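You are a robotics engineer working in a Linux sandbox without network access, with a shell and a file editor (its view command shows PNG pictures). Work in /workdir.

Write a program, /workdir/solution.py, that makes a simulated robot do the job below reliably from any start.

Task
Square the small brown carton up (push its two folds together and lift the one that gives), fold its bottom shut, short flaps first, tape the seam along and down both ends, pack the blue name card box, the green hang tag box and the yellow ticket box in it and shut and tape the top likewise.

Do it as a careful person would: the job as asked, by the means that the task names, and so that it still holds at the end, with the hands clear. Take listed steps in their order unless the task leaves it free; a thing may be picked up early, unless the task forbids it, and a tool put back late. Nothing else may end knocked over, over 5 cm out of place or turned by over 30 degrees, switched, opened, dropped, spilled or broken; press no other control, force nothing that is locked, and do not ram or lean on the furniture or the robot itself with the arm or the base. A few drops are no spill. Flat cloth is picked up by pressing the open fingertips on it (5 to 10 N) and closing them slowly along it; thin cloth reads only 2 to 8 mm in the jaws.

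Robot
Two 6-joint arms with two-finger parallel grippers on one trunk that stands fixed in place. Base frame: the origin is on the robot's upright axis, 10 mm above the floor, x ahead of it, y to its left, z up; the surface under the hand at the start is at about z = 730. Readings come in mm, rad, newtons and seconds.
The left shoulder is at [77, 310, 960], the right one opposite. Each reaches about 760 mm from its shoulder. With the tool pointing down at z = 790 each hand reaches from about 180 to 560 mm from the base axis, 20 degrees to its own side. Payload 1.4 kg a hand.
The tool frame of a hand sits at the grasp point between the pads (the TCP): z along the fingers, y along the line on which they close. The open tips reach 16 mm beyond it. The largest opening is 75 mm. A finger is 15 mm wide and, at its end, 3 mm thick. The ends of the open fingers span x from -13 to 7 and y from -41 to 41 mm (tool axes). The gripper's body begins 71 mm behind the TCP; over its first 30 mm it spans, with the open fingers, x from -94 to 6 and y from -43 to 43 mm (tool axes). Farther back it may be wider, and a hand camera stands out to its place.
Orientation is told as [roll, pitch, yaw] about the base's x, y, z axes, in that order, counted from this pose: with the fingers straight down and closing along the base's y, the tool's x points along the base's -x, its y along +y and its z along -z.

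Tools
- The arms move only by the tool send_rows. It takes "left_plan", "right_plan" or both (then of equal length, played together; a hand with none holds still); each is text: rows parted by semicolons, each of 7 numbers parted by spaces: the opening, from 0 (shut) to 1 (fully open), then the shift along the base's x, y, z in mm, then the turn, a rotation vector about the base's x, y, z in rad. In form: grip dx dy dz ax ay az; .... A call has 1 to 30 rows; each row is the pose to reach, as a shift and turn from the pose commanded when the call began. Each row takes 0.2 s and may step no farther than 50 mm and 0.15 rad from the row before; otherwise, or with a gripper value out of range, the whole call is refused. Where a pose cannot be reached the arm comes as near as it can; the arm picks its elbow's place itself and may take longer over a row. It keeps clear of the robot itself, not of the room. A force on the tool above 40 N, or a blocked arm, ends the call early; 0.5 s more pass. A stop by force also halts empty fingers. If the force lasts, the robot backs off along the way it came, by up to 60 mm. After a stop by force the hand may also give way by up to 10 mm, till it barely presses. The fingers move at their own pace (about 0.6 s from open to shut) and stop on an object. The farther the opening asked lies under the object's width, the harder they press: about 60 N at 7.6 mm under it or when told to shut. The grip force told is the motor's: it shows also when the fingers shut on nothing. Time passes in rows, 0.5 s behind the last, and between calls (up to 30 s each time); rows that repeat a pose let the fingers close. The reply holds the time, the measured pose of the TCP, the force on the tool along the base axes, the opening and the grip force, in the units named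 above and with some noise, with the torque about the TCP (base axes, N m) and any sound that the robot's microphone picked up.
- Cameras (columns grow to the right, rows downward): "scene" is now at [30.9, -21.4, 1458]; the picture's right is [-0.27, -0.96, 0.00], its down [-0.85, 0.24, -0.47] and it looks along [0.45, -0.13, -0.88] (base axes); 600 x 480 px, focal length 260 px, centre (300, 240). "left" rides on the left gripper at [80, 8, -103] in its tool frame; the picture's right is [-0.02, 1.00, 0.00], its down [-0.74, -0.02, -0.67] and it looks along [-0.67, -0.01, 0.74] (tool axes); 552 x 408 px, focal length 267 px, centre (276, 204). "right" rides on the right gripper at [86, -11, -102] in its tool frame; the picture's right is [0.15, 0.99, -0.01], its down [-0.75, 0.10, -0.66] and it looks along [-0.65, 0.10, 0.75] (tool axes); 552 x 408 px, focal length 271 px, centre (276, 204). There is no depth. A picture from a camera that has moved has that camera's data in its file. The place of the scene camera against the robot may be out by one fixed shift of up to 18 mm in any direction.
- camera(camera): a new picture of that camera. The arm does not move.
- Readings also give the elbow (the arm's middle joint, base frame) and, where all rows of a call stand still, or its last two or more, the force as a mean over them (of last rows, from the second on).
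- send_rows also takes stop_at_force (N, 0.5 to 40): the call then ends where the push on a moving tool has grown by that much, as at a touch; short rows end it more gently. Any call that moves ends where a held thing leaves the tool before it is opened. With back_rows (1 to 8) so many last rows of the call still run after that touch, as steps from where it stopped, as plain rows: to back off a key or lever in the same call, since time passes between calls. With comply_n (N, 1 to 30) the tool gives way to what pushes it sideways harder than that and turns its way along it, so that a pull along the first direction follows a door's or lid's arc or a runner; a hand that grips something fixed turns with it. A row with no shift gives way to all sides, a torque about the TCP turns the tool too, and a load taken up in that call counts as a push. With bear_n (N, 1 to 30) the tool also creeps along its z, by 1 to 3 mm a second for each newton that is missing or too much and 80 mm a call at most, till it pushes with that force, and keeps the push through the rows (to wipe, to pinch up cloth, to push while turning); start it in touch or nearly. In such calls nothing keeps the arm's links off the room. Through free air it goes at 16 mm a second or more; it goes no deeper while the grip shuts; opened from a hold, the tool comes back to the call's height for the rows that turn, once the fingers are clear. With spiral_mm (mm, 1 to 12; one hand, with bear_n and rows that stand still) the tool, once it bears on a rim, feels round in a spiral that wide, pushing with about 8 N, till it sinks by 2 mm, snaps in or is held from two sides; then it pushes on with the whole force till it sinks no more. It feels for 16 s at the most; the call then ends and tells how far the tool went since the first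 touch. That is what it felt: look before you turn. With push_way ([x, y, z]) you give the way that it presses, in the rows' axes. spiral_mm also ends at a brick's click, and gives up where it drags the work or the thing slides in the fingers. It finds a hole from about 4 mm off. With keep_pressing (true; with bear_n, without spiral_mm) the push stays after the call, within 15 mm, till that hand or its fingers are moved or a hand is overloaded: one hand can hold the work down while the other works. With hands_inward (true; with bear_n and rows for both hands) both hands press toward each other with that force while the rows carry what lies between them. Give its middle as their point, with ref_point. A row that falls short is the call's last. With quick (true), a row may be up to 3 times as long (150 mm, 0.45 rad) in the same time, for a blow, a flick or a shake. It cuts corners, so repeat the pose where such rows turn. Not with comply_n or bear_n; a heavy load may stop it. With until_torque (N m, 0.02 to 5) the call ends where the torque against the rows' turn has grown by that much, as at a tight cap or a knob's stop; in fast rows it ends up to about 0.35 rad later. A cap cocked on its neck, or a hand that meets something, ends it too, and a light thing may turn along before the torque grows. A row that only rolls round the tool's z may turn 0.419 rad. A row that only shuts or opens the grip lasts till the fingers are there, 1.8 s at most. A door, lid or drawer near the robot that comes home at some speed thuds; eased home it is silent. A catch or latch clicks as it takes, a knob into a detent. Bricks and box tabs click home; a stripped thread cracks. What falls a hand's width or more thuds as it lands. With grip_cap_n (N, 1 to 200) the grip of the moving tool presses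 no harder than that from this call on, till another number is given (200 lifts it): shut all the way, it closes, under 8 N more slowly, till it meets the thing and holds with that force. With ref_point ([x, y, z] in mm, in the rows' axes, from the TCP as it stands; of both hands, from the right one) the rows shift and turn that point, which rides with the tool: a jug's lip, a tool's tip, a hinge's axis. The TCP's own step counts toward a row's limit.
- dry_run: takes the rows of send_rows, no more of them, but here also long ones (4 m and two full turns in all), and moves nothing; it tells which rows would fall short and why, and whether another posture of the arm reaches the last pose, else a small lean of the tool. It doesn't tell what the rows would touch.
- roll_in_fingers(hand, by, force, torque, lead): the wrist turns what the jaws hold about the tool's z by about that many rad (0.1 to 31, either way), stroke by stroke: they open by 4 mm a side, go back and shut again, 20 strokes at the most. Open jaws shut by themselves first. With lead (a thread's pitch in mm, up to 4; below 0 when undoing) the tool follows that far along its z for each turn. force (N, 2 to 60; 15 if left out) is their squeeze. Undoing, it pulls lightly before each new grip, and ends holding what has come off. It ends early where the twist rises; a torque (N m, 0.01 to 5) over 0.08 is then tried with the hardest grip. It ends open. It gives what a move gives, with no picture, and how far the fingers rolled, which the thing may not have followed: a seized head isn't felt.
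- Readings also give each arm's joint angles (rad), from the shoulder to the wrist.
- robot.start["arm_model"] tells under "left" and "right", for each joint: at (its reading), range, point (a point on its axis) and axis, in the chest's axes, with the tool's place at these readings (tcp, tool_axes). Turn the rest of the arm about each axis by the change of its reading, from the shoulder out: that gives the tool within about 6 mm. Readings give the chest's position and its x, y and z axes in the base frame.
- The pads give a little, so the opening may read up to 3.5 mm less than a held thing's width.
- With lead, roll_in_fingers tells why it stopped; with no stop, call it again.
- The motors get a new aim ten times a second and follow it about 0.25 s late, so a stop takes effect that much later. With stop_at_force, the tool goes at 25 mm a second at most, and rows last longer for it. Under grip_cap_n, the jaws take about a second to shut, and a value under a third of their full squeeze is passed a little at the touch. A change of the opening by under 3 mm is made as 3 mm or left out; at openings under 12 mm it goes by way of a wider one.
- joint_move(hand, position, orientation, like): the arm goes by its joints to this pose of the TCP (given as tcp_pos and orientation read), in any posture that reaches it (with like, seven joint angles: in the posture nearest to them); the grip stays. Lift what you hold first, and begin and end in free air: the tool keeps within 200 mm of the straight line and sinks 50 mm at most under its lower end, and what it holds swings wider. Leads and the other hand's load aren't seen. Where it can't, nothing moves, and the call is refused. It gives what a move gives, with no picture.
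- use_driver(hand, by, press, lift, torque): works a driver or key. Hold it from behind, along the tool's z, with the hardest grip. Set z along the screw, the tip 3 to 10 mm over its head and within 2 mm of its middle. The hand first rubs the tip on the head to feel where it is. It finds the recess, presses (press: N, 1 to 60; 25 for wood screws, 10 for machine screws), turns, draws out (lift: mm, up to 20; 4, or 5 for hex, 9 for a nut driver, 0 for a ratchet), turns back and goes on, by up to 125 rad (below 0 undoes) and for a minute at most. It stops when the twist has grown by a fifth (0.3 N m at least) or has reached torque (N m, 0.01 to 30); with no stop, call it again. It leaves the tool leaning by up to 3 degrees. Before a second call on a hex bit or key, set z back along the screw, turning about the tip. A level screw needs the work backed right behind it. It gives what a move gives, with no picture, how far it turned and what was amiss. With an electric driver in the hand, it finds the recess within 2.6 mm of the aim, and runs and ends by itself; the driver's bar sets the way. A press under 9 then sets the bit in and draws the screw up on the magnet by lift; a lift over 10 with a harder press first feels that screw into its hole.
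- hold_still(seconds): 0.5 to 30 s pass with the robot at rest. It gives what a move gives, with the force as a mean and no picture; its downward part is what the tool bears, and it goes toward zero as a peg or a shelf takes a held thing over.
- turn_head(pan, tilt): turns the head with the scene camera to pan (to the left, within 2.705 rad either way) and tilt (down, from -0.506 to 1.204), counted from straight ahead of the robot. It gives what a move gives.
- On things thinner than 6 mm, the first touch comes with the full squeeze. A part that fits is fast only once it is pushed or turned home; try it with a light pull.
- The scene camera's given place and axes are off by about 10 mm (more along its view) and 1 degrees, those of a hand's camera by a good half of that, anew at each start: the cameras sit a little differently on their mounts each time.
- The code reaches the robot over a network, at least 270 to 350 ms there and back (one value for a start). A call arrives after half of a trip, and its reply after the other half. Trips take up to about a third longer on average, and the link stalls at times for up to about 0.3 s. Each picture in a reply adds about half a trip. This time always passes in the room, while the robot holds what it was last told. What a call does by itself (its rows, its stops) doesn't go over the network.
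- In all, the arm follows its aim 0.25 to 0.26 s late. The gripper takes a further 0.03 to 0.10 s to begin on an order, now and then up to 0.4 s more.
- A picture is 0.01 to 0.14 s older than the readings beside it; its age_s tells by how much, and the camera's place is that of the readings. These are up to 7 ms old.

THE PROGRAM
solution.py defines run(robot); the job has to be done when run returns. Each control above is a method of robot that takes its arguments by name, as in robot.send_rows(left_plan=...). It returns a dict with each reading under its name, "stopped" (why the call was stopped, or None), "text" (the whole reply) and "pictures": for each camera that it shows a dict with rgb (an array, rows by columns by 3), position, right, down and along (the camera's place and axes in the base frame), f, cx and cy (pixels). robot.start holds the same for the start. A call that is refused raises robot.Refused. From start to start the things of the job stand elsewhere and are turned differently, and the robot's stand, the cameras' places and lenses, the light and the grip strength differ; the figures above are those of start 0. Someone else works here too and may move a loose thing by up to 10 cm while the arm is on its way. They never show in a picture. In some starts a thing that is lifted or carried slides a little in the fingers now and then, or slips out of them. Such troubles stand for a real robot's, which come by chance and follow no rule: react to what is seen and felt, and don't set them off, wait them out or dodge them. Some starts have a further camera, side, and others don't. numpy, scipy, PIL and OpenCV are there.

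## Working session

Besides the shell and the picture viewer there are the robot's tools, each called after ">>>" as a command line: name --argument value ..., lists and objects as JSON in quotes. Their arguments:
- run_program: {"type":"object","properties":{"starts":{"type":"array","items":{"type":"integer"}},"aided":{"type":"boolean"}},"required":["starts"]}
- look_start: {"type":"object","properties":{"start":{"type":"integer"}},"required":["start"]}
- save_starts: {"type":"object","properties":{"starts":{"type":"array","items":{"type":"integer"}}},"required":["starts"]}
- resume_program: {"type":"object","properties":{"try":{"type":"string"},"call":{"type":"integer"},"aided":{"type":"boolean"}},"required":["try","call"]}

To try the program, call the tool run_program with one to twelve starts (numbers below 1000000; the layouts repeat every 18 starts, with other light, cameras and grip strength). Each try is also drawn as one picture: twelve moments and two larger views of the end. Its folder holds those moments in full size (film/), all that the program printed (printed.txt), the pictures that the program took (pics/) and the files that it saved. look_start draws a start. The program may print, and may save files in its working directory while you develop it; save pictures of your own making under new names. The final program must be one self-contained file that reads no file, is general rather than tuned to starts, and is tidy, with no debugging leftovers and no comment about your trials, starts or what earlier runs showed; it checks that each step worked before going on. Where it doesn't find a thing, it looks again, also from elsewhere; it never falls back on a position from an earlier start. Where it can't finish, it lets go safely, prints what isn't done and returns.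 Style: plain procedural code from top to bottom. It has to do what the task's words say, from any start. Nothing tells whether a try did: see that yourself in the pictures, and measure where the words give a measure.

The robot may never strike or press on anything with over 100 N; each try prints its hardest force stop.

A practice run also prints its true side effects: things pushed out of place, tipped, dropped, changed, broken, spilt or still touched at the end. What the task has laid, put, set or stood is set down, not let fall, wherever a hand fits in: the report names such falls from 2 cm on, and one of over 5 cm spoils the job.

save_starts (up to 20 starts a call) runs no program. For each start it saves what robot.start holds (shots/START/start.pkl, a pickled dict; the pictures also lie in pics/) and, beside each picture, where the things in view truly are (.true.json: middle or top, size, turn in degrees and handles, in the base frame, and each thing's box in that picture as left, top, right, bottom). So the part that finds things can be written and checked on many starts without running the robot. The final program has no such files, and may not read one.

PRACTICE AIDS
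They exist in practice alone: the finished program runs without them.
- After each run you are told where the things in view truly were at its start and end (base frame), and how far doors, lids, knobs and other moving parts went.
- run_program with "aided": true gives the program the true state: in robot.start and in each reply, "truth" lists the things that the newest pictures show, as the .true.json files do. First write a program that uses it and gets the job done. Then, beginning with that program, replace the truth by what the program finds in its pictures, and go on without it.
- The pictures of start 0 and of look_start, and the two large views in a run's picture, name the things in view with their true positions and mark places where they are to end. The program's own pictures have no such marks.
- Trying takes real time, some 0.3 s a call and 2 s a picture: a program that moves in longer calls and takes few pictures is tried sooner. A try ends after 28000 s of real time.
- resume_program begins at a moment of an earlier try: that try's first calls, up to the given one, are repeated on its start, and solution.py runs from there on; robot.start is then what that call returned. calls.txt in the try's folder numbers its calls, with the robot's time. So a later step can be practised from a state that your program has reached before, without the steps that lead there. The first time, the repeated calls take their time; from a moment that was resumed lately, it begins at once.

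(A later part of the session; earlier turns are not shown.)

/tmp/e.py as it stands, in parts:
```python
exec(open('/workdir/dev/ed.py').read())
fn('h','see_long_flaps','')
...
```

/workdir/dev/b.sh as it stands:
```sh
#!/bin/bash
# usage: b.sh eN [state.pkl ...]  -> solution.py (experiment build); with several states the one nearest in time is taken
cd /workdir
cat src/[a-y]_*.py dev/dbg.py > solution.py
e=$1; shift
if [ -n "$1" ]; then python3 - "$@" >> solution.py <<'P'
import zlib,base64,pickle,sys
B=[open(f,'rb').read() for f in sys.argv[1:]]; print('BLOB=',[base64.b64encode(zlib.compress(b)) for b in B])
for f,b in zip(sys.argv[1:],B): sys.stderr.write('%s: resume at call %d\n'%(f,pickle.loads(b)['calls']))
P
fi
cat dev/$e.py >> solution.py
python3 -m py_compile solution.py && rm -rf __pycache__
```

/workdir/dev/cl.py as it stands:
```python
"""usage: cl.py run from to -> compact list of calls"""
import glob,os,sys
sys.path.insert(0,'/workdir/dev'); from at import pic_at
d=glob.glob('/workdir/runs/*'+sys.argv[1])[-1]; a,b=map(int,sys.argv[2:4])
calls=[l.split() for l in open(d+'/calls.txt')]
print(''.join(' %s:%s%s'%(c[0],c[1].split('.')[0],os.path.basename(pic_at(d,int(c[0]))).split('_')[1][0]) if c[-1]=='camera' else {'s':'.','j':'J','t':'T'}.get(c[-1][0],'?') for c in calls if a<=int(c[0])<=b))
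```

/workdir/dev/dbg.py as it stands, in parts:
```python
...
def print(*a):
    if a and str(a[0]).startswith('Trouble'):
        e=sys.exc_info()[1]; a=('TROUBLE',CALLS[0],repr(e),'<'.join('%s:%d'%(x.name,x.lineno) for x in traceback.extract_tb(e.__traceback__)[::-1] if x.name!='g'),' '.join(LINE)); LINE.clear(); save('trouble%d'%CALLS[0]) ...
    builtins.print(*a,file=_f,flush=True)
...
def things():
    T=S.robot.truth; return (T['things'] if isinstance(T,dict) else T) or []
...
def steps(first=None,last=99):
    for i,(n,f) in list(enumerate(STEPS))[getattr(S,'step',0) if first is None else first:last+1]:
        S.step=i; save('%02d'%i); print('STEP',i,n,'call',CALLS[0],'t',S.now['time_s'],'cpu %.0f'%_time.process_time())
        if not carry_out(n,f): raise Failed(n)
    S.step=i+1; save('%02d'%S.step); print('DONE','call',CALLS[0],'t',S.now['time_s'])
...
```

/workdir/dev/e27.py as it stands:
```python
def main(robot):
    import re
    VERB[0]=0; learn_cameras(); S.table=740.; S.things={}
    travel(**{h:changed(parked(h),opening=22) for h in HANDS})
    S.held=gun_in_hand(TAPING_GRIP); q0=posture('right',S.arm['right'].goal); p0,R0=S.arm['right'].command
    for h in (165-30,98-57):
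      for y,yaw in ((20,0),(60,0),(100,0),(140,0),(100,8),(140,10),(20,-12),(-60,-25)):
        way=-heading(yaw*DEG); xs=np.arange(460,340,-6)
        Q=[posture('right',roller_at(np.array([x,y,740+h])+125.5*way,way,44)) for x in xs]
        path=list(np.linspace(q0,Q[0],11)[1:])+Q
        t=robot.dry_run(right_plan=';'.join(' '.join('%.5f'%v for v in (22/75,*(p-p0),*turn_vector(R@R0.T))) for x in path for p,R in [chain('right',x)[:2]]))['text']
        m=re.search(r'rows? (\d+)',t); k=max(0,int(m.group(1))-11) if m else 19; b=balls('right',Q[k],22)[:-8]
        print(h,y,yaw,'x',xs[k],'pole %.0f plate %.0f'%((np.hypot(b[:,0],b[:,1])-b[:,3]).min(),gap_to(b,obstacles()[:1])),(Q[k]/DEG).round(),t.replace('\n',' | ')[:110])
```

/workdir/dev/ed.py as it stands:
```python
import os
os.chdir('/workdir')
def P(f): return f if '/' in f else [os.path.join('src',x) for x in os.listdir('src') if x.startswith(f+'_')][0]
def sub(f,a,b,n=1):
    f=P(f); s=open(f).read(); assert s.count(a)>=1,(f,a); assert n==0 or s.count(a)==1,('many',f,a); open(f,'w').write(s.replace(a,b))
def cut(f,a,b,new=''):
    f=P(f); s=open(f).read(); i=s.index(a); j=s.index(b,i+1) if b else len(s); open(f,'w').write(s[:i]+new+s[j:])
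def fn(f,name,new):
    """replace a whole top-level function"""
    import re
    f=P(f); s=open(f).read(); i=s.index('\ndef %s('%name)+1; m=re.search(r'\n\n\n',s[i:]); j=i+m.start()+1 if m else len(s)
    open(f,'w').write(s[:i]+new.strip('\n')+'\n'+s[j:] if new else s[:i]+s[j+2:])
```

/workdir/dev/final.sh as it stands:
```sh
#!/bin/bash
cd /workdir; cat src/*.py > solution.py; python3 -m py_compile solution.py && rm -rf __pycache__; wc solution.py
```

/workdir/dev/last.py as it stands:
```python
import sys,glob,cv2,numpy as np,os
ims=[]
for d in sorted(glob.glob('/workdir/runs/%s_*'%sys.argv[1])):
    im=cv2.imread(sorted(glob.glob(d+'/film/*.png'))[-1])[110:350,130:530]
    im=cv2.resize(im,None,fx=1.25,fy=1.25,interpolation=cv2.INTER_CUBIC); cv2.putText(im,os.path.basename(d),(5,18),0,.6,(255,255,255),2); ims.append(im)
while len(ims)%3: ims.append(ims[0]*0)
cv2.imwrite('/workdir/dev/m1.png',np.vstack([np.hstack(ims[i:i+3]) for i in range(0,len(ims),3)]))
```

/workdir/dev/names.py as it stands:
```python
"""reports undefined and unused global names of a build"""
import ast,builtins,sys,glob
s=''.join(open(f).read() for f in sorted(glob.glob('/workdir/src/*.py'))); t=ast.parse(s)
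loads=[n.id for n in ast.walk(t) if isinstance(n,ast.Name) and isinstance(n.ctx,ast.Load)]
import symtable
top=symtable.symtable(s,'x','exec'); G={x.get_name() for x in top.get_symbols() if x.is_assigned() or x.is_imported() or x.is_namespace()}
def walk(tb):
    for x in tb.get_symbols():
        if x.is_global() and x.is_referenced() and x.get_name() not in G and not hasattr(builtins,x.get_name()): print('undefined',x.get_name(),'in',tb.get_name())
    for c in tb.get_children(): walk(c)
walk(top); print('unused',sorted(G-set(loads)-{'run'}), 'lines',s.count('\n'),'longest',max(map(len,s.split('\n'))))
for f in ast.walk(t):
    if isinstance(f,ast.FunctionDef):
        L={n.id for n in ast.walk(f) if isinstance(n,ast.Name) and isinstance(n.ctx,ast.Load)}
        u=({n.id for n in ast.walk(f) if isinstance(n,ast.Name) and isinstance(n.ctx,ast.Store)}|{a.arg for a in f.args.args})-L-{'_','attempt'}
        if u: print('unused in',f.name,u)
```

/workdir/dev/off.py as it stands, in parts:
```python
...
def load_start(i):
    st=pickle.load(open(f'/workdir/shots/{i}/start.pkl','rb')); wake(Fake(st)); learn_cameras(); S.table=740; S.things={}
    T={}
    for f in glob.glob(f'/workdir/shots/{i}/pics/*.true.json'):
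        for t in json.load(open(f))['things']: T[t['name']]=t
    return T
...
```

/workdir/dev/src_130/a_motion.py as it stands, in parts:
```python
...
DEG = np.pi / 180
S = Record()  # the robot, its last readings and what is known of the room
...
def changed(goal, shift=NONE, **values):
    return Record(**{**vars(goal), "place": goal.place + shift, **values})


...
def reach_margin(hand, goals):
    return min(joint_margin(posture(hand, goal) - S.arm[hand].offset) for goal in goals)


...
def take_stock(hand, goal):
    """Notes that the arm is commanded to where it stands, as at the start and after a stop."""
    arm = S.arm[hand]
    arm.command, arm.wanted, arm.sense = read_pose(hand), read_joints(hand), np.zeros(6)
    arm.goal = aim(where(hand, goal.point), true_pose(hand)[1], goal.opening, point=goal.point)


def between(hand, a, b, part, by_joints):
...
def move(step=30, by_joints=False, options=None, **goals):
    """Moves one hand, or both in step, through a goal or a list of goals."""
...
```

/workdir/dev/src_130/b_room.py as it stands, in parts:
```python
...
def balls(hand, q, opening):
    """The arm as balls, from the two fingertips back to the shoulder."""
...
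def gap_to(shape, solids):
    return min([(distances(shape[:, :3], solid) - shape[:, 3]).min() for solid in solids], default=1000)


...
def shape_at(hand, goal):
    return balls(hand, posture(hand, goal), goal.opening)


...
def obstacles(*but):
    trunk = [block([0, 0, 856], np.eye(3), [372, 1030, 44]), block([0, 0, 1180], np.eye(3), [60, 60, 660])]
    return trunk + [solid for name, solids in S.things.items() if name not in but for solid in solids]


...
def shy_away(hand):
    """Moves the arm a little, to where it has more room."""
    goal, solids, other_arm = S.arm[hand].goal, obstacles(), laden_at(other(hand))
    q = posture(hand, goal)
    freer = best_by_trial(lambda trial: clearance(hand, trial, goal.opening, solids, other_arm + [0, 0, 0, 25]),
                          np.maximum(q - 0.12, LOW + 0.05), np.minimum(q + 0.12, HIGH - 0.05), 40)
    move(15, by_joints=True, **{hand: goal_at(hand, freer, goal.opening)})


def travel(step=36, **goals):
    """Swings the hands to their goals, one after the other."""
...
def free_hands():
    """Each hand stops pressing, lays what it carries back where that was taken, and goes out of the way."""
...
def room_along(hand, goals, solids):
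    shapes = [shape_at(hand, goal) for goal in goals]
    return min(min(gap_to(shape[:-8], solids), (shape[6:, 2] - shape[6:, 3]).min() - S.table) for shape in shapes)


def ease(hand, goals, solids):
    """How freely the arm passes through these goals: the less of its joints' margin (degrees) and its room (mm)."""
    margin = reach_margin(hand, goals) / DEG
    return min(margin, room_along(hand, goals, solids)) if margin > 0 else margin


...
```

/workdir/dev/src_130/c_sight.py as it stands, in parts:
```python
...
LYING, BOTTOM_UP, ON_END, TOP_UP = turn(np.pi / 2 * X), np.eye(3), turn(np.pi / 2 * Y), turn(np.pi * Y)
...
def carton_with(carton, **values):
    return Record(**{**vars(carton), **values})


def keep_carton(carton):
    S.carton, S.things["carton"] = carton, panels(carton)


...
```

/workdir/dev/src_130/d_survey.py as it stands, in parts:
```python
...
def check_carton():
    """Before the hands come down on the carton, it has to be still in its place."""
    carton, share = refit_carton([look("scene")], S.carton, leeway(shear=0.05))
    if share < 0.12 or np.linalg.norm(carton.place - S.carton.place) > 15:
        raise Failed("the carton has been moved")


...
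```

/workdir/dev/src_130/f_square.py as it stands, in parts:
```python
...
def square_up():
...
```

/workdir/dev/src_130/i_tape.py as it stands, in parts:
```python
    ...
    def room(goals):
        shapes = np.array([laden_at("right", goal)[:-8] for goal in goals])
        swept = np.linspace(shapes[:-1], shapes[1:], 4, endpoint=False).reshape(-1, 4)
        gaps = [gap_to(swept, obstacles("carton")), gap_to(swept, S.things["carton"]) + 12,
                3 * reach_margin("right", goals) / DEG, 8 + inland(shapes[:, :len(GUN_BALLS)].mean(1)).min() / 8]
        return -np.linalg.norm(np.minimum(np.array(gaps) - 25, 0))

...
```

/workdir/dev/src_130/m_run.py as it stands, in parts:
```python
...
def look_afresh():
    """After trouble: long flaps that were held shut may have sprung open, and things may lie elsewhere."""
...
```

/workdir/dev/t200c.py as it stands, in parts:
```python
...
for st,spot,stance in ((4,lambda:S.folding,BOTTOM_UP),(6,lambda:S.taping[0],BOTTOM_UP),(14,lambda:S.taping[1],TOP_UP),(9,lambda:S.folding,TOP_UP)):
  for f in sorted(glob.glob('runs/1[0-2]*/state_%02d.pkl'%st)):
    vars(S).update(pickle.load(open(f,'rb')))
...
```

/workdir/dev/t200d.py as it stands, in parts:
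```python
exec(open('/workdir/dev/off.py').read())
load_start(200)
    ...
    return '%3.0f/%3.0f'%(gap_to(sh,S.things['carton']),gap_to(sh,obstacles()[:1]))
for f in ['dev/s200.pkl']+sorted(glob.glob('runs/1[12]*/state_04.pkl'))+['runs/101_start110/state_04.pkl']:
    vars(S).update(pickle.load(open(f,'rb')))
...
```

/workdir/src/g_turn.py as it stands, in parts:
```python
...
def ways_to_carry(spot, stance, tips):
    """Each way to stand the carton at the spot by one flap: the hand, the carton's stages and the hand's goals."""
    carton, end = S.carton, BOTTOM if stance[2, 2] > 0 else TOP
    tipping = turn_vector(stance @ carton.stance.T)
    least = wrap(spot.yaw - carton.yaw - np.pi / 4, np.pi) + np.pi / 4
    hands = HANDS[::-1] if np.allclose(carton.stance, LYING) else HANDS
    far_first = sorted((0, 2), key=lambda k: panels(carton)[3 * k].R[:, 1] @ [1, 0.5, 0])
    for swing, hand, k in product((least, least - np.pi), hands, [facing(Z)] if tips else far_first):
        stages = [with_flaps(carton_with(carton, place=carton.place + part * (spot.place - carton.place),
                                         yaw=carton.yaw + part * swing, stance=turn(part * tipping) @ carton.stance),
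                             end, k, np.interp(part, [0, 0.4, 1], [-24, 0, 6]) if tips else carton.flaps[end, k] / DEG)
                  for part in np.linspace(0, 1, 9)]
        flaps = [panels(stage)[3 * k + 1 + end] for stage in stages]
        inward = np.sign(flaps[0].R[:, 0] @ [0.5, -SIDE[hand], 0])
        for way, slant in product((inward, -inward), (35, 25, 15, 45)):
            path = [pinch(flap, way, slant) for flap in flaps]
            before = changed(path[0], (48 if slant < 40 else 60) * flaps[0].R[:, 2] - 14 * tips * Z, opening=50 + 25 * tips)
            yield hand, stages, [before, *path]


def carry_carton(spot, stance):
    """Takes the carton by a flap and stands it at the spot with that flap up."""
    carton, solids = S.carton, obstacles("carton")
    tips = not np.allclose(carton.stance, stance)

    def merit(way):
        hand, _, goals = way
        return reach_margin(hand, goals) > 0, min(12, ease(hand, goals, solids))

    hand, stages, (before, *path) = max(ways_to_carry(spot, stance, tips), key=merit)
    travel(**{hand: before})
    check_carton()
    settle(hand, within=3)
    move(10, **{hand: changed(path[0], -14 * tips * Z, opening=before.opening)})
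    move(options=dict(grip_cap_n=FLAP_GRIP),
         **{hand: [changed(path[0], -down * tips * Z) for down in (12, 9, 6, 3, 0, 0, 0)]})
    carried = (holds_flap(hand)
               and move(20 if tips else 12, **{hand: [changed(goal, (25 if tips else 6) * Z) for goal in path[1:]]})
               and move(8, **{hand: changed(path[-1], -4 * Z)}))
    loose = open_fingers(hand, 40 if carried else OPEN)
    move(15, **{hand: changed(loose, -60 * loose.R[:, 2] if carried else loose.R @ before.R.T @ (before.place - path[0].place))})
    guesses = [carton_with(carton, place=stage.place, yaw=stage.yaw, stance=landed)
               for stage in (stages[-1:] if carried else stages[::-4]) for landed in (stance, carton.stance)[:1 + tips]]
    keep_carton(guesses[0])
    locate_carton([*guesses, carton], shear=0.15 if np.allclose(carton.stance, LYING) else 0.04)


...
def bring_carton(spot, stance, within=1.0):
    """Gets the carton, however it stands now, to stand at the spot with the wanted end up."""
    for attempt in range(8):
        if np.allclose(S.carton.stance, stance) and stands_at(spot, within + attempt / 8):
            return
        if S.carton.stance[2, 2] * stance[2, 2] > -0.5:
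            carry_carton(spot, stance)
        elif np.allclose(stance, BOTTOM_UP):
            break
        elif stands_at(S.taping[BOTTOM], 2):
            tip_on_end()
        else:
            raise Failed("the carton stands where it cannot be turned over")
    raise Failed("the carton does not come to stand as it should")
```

```bash
cd /workdir; python3 - <<'E'
exec(open('/workdir/dev/ed.py').read())
sub('g','''            yield hand, stages, [before, *path]''','''            yield hand, stages, [changed(before, 50 * tips * Z), before, *path]''')
sub('g','''    hand, stages, (before, *path) = max(ways_to_carry(spot, stance, tips), key=merit)
    travel(**{hand: before})
    check_carton()
''','''    hand, stages, (above, before, *path) = max(ways_to_carry(spot, stance, tips), key=merit)
    travel(**{hand: above})
    check_carton()
    move(10, **{hand: before})
''')
sub('g','''        if S.carton.stance[2, 2] * stance[2, 2] > -0.5:
            carry_carton(spot, stance)
''','''        if np.allclose(S.carton.stance, LYING) and S.carton.shear < 70 * DEG:
            square_up()
        elif S.carton.stance[2, 2] * stance[2, 2] > -0.5:
            carry_carton(spot, stance)
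''')
sub('b','''    """Moves the arm a little, to where it has more room."""
''','''    """Moves the arm a little from where it has been held up, to where it has more room."""
    take_stock(hand, S.arm[hand].goal)
''')
E
dev/final.sh; cat > dev/t200e.py <<'E'
exec(open('/workdir/dev/off.py').read())
load_start(200); vars(S).update(pickle.load(open('dev/s200.pkl','rb')))
for q in ([-67,19,151,-61,11,71],[-70,20,152,-66,10,73],[-70,19,150,-68,11,73]): print('refused at gap %.0f'%gap_to(balls('left',np.array(q)*DEG+S.arm['left'].offset,75)[:-8],obstacles()[:1]))
M=[]
for st,stance in ((4,BOTTOM_UP),(9,TOP_UP)):
  for f in sorted(glob.glob('runs/1[0-2]*/state_%02d.pkl'%st)):
    vars(S).update(pickle.load(open(f,'rb')))
    if st==9: keep_carton(carton_with(S.carton,yaw=0.0,stance=ON_END))
    solids=obstacles('carton'); W=list(ways_to_carry(S.folding,stance,True))
    a,b=(max(range(len(W)),key=lambda k:(reach_margin(W[k][0],W[k][2][i:])>0,min(12,ease(W[k][0],W[k][2][i:],solids)))) for i in (1,0))
    h,_,g=W[b]; M.append([reach_margin(h,g)/DEG,min(gap_to(shape_at(h,changed(g[1],u*Z)),S.things['carton']) for u in range(0,51,10))])
    if a!=b: print(st,f.split('/')[1],*['%s %d m%.0f r%.0f'%(W[k][0],k,reach_margin(W[k][0],W[k][2])/DEG,room_along(W[k][0],W[k][2],solids)) for k in (a,b)],sep=' | ')
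print(len(M),np.min(M,0))
s=pickle.load(open('runs/133_start200/state_crash.pkl','rb')); s['calls']=177; pickle.dump(s,open('dev/s200b.pkl','wb'))
E
python3 dev/t200e.py; cat > dev/e200b.py <<'E'
def main(robot):
    free_hands(); look_afresh(); steps(4,4)
E
dev/b.sh e200 dev/s200.pkl && echo built
```

```text
  2648  16100 123065 solution.py
refused at gap -5
refused at gap -8
refused at gap 9
99 [10.66 20.07]
builtdev/s200.pkl: resume at call 151
```

```bash
cd /workdir; cat > dev/t200f.py <<'E'
exec(open('/workdir/dev/off.py').read())
load_start(200); vars(S).update(pickle.load(open('dev/s200.pkl','rb')))
for k,(h,_,g) in enumerate(ways_to_carry(S.folding,BOTTOM_UP,True)):
    if h=='left' and reach_margin(h,g)>10*DEG:
        for up in (0,5,10,14):
            b=changed(g[1],up*Z); e=changed(g[2],-14*Z,opening=75)
            print((35,25,15,45)[k%4],up,'plate %.0f'%gap_to(shape_at(h,b)[:-8],obstacles()[:1]),'pass',[int(gap_to(shape_at(h,between(h,b,e,p,False)),S.things['carton'])) for p in np.linspace(0,1,9)])
E
python3 dev/t200f.py
```

```text
35 0 plate -5 pass [22, 18, 14, 13, 12, 10, 9, 10, 8]
35 5 plate -2 pass [21, 16, 12, 10, 11, 8, 8, 9, 8]
35 10 plate 2 pass [21, 15, 11, 8, 9, 7, 7, 9, 8]
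35 14 plate 5 pass [21, 15, 10, 6, 7, 6, 6, 8, 8]
25 0 plate -7 pass [21, 17, 14, 13, 12, 10, 9, 10, 8]
25 5 plate -4 pass [20, 15, 12, 10, 11, 8, 8, 9, 8]
25 10 plate 0 pass [20, 14, 10, 8, 9, 7, 7, 9, 8]
25 14 plate 4 pass [20, 14, 9, 6, 7, 6, 6, 8, 8]
45 0 plate -7 pass [33, 26, 21, 16, 13, 11, 9, 9, 7]
45 5 plate -3 pass [33, 26, 19, 14, 11, 10, 8, 9, 7]
45 10 plate 1 pass [33, 26, 19, 13, 9, 9, 7, 8, 7]
45 14 plate 5 pass [34, 26, 19, 12, 8, 8, 6, 8, 7]
```

```bash
cd /workdir; python3 - <<'E'
exec(open('/workdir/dev/ed.py').read())
sub('g','''flaps[0].R[:, 2] - 14 * tips * Z, opening=50''','''flaps[0].R[:, 2] - 4 * tips * Z, opening=50''')
E
dev/final.sh; python3 dev/t200e.py | tail -n +4 | cut -c1-120 | tail -25; dev/b.sh e200 dev/s200.pkl && echo built
```

```text
  2648  16100 123064 solution.py
99 [12.71 20.07]
builtdev/s200.pkl: resume at call 151
```

>>> resume_program --try "130_start200" --call 151

```text
start 200: the program ran to its end; ended at 446 s after 15 calls; force stops 0; side effects: none; picture: runs/134_start200/film.png
truly, at the start (base frame, mm): small brown carton middle [357.0, -120.0, 735.0], turned -75.0 degrees; blue name card box middle [359.0, 54.0, 750.0], turned -6.0 degrees; small brown carton inside top [319.0, -131.0, 807.0], turned -75.0 degrees; green hang tag box middle [301.0, 190.0, 750.0], turned 82.0 degrees; yellow ticket box middle [467.0, 122.0, 750.0], turned 165.0 degrees; small brown carton left bottom flap middle [272.0, -102.0, 742.0], turned to 0.0 degrees (shut 90.0, open 0.0); small brown carton left wall middle [347.0, -82.0, 742.0], turned to 2.0 degrees (shut 90.0, open 0.0); small brown carton front bottom flap middle [279.0, -142.0, 735.0], turned to 0.0 degrees (shut 90.0, open 0.0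); small brown carton left top flap middle [421.0, -61.0, 742.0], turned to 0.0 degrees (shut 90.0, open 0.0); small brown carton front top flap middle [436.0, -99.0, 735.0], turned to 0.0 degrees (shut 90.0, open 0.0); small brown carton back bottom flap middle [316.0, -277.0, 744.0], turned to 0.0 degrees (shut 90.0, open 0.0); small brown carton back wall middle [394.0, -255.0, 744.0], turned to 178.0 degrees (shut 90.0, open 0.0); small brown carton back top flap middle [473.0, -234.0, 744.0], turned to 0.0 degrees (shut 90.0, open 0.0); leaflet middle [680.0, -180.0, 866.0], turned -84.0 degrees
truly, at the end (base frame, mm): small brown carton middle [351.0, 33.0, 850.0], turned -91.0 degrees; blue name card box middle [376.0, 298.0, 750.0], turned 1.0 degrees; small brown carton inside top [423.0, 32.0, 890.0], turned -91.0 degrees; green hang tag box middle [316.0, 393.0, 750.0], turned -159.0 degrees; yellow ticket box middle [521.0, 295.0, 750.0], turned 180.0 degrees; red tape gun middle [485.0, -530.0, 763.0], turned -37.0 degrees; small brown carton left bottom flap middle [424.0, 131.0, 928.0], turned to 0.1 degrees (shut 90.0, open 0.0); small brown carton left wall middle [424.0, 131.0, 850.0], turned to 78.9 degrees (shut 90.0, open 0.0); small brown carton right bottom flap middle [418.0, -93.0, 928.0], turned to -0.1 degrees (shut 90.0, open 0.0)
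truly, parts that move: small brown carton left bottom flap turns from 90 (shut) to 0 (open) degrees: 0 at the start, 0 to 0.1 on the way, 0.1 at the end; small brown carton left wall turns from 90 (shut) to 0 (open) degrees: 2 at the start, 2 to 81.3 on the way, 78.9 at the end; small brown carton front bottom flap turns from 90 (shut) to 0 (open) degrees: 0 at the start, 0 to 0.1 on the way, 0.1 at the end; small brown carton left top flap turns from 90 (shut) to 0 (open) degrees: 0 at the start, 0 to 0 on the way, -0 at the end; small brown carton front top flap turns from 90 (shut) to 0 (open) degrees: 0 at the start, 0 to 0 on the way, 0 at the end; small brown carton back bottom flap turns from 90 (shut) to 0 (open) degrees: 0 at the start, -1.1 to 7.4 on the way, 1 at the end; small brown carton back wall turns from 90 (shut) to 0 (open) degrees: 178 at the start, 98.7 to 178 on the way, 101.1 at the end; small brown carton back top flap turns from 90 (shut) to 0 (open) degrees: 0 at the start, 0 to 0.1 on the way, 0.1 at the end
```

```bash
cd /workdir; cut -c1-200 runs/134_start200/out.txt; dev/b.sh e200b dev/s200b.pkl && echo built
```

```text
RELAX 153 left main<run
RELAX 154 right main<run
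STEP 4 standing it bottom up call 154 t 411.0 cpu 0
CARRY_CARTON 154
SEE 166 BOTTOM_UP [423 17] yaw -90 sh 78 0.51  | 
DONE call 166 t 445.5
builtdev/s200b.pkl: resume at call 177
```

>>> resume_program --try "133_start200" --call 177

```text
start 200: the program ran to its end; ended at 589 s after 41 calls; force stops 0; side effects: none; picture: runs/135_start200/film.png
truly, at the start (base frame, mm): small brown carton middle [357.0, -120.0, 735.0], turned -75.0 degrees; blue name card box middle [359.0, 54.0, 750.0], turned -6.0 degrees; small brown carton inside top [319.0, -131.0, 807.0], turned -75.0 degrees; green hang tag box middle [301.0, 190.0, 750.0], turned 82.0 degrees; yellow ticket box middle [467.0, 122.0, 750.0], turned 165.0 degrees; small brown carton left bottom flap middle [272.0, -102.0, 742.0], turned to 0.0 degrees (shut 90.0, open 0.0); small brown carton left wall middle [347.0, -82.0, 742.0], turned to 2.0 degrees (shut 90.0, open 0.0); small brown carton front bottom flap middle [279.0, -142.0, 735.0], turned to 0.0 degrees (shut 90.0, open 0.0); small brown carton left top flap middle [421.0, -61.0, 742.0], turned to 0.0 degrees (shut 90.0, open 0.0); small brown carton front top flap middle [436.0, -99.0, 735.0], turned to 0.0 degrees (shut 90.0, open 0.0); small brown carton back bottom flap middle [316.0, -277.0, 744.0], turned to 0.0 degrees (shut 90.0, open 0.0); small brown carton back wall middle [394.0, -255.0, 744.0], turned to 178.0 degrees (shut 90.0, open 0.0); small brown carton back top flap middle [473.0, -234.0, 744.0], turned to 0.0 degrees (shut 90.0, open 0.0); leaflet middle [680.0, -180.0, 866.0], turned -84.0 degrees
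truly, at the end (base frame, mm): small brown carton middle [349.0, 27.0, 850.0], turned -90.0 degrees; blue name card box middle [376.0, 298.0, 750.0], turned 1.0 degrees; small brown carton inside top [420.0, 27.0, 890.0], turned -90.0 degrees; green hang tag box middle [316.0, 393.0, 750.0], turned -159.0 degrees; yellow ticket box middle [521.0, 295.0, 750.0], turned 180.0 degrees; red tape gun middle [485.0, -530.0, 763.0], turned -37.0 degrees; small brown carton left bottom flap middle [421.0, 131.0, 928.0], turned to 0.1 degrees (shut 90.0, open 0.0); small brown carton left wall middle [421.0, 132.0, 850.0], turned to 84.3 degrees (shut 90.0, open 0.0); small brown carton right bottom flap middle [419.0, -92.0, 928.0], turned to -0.2 degrees (shut 90.0, open 0.0)
truly, parts that move: small brown carton left bottom flap turns from 90 (shut) to 0 (open) degrees: 0 at the start, 0 to 0.1 on the way, 0.1 at the end; small brown carton left wall turns from 90 (shut) to 0 (open) degrees: 2 at the start, 2 to 135 on the way, 84.3 at the end; small brown carton front bottom flap turns from 90 (shut) to 0 (open) degrees: 0 at the start, 0 to 3 on the way, 1.2 at the end; small brown carton left top flap turns from 90 (shut) to 0 (open) degrees: 0 at the start, 0 to 0 on the way, -0 at the end; small brown carton front top flap turns from 90 (shut) to 0 (open) degrees: 0 at the start, 0 to 0 on the way, 0 at the end; small brown carton back bottom flap turns from 90 (shut) to 0 (open) degrees: 0 at the start, -1.1 to 6.7 on the way, 1.1 at the end; small brown carton back wall turns from 90 (shut) to 0 (open) degrees: 178 at the start, 45 to 178 on the way, 95.7 at the end; small brown carton back top flap turns from 90 (shut) to 0 (open) degrees: 0 at the start, 0 to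 0.1 on the way, 0.1 at the end
```

```bash
cd /workdir; dev/final.sh; python3 dev/names.py; cut -c1-220 runs/135_start200/out.txt; python3 dev/last.py 130; python3 dev/cl.py 130_start205 520 760
```

```text
  2648  16100 123064 solution.py
unused [] lines 2648 longest 136
NOTE 180 free_hands<main ["left hand out of reach, : row 1 (row 1: the arm would meet the robot's body; short by 40.0 mm and 0.105 rad)"] [-70 19 150 -68 11 73]
NOTE 181 travel<park ["left hand out of reach, : row 1 (row 1: the arm would meet the robot's body; short by 24.0 mm and 0.07 rad)"] [-70 19 150 -68 11 73]
RELAX 185 left travel<park
SEE 187 LYING [387 -84] yaw -109 sh 52 0.77  | 
STEP 4 standing it bottom up call 188 t 487.4 cpu 11
RAISE_FOLD 188
LIMIT 200 raise_fold<square_up left [131 52 21 0 49 96]
SEE 205 LYING [402 -37] yaw -110 sh 86 0.79  | 
CARRY_CARTON 205
SEE 218 BOTTOM_UP [422 17] yaw -90 sh 83 0.60  | 
DONE call 218 t 588.5
. 521:1296s. 523:1302s......... 533:1327s. 535:1333s.......... 546:1362s.. 549:1376s.............. 564:1408s 565:1409s. 567:1412r. 569:1424r........... 581:1447r.. 584:1464r..... 590:1478s........................J. 617:1550s 618:1551s.. 621:1569r.. 624:1587r......... 634:1613r. 636:1624r......... 646:1641s................ 663:1674r................... 683:1700r.......................... 710:1758r.......................... 737:1817s 738:1818s. 740:1825r.. 743:1841r......... 753:1864r.
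```

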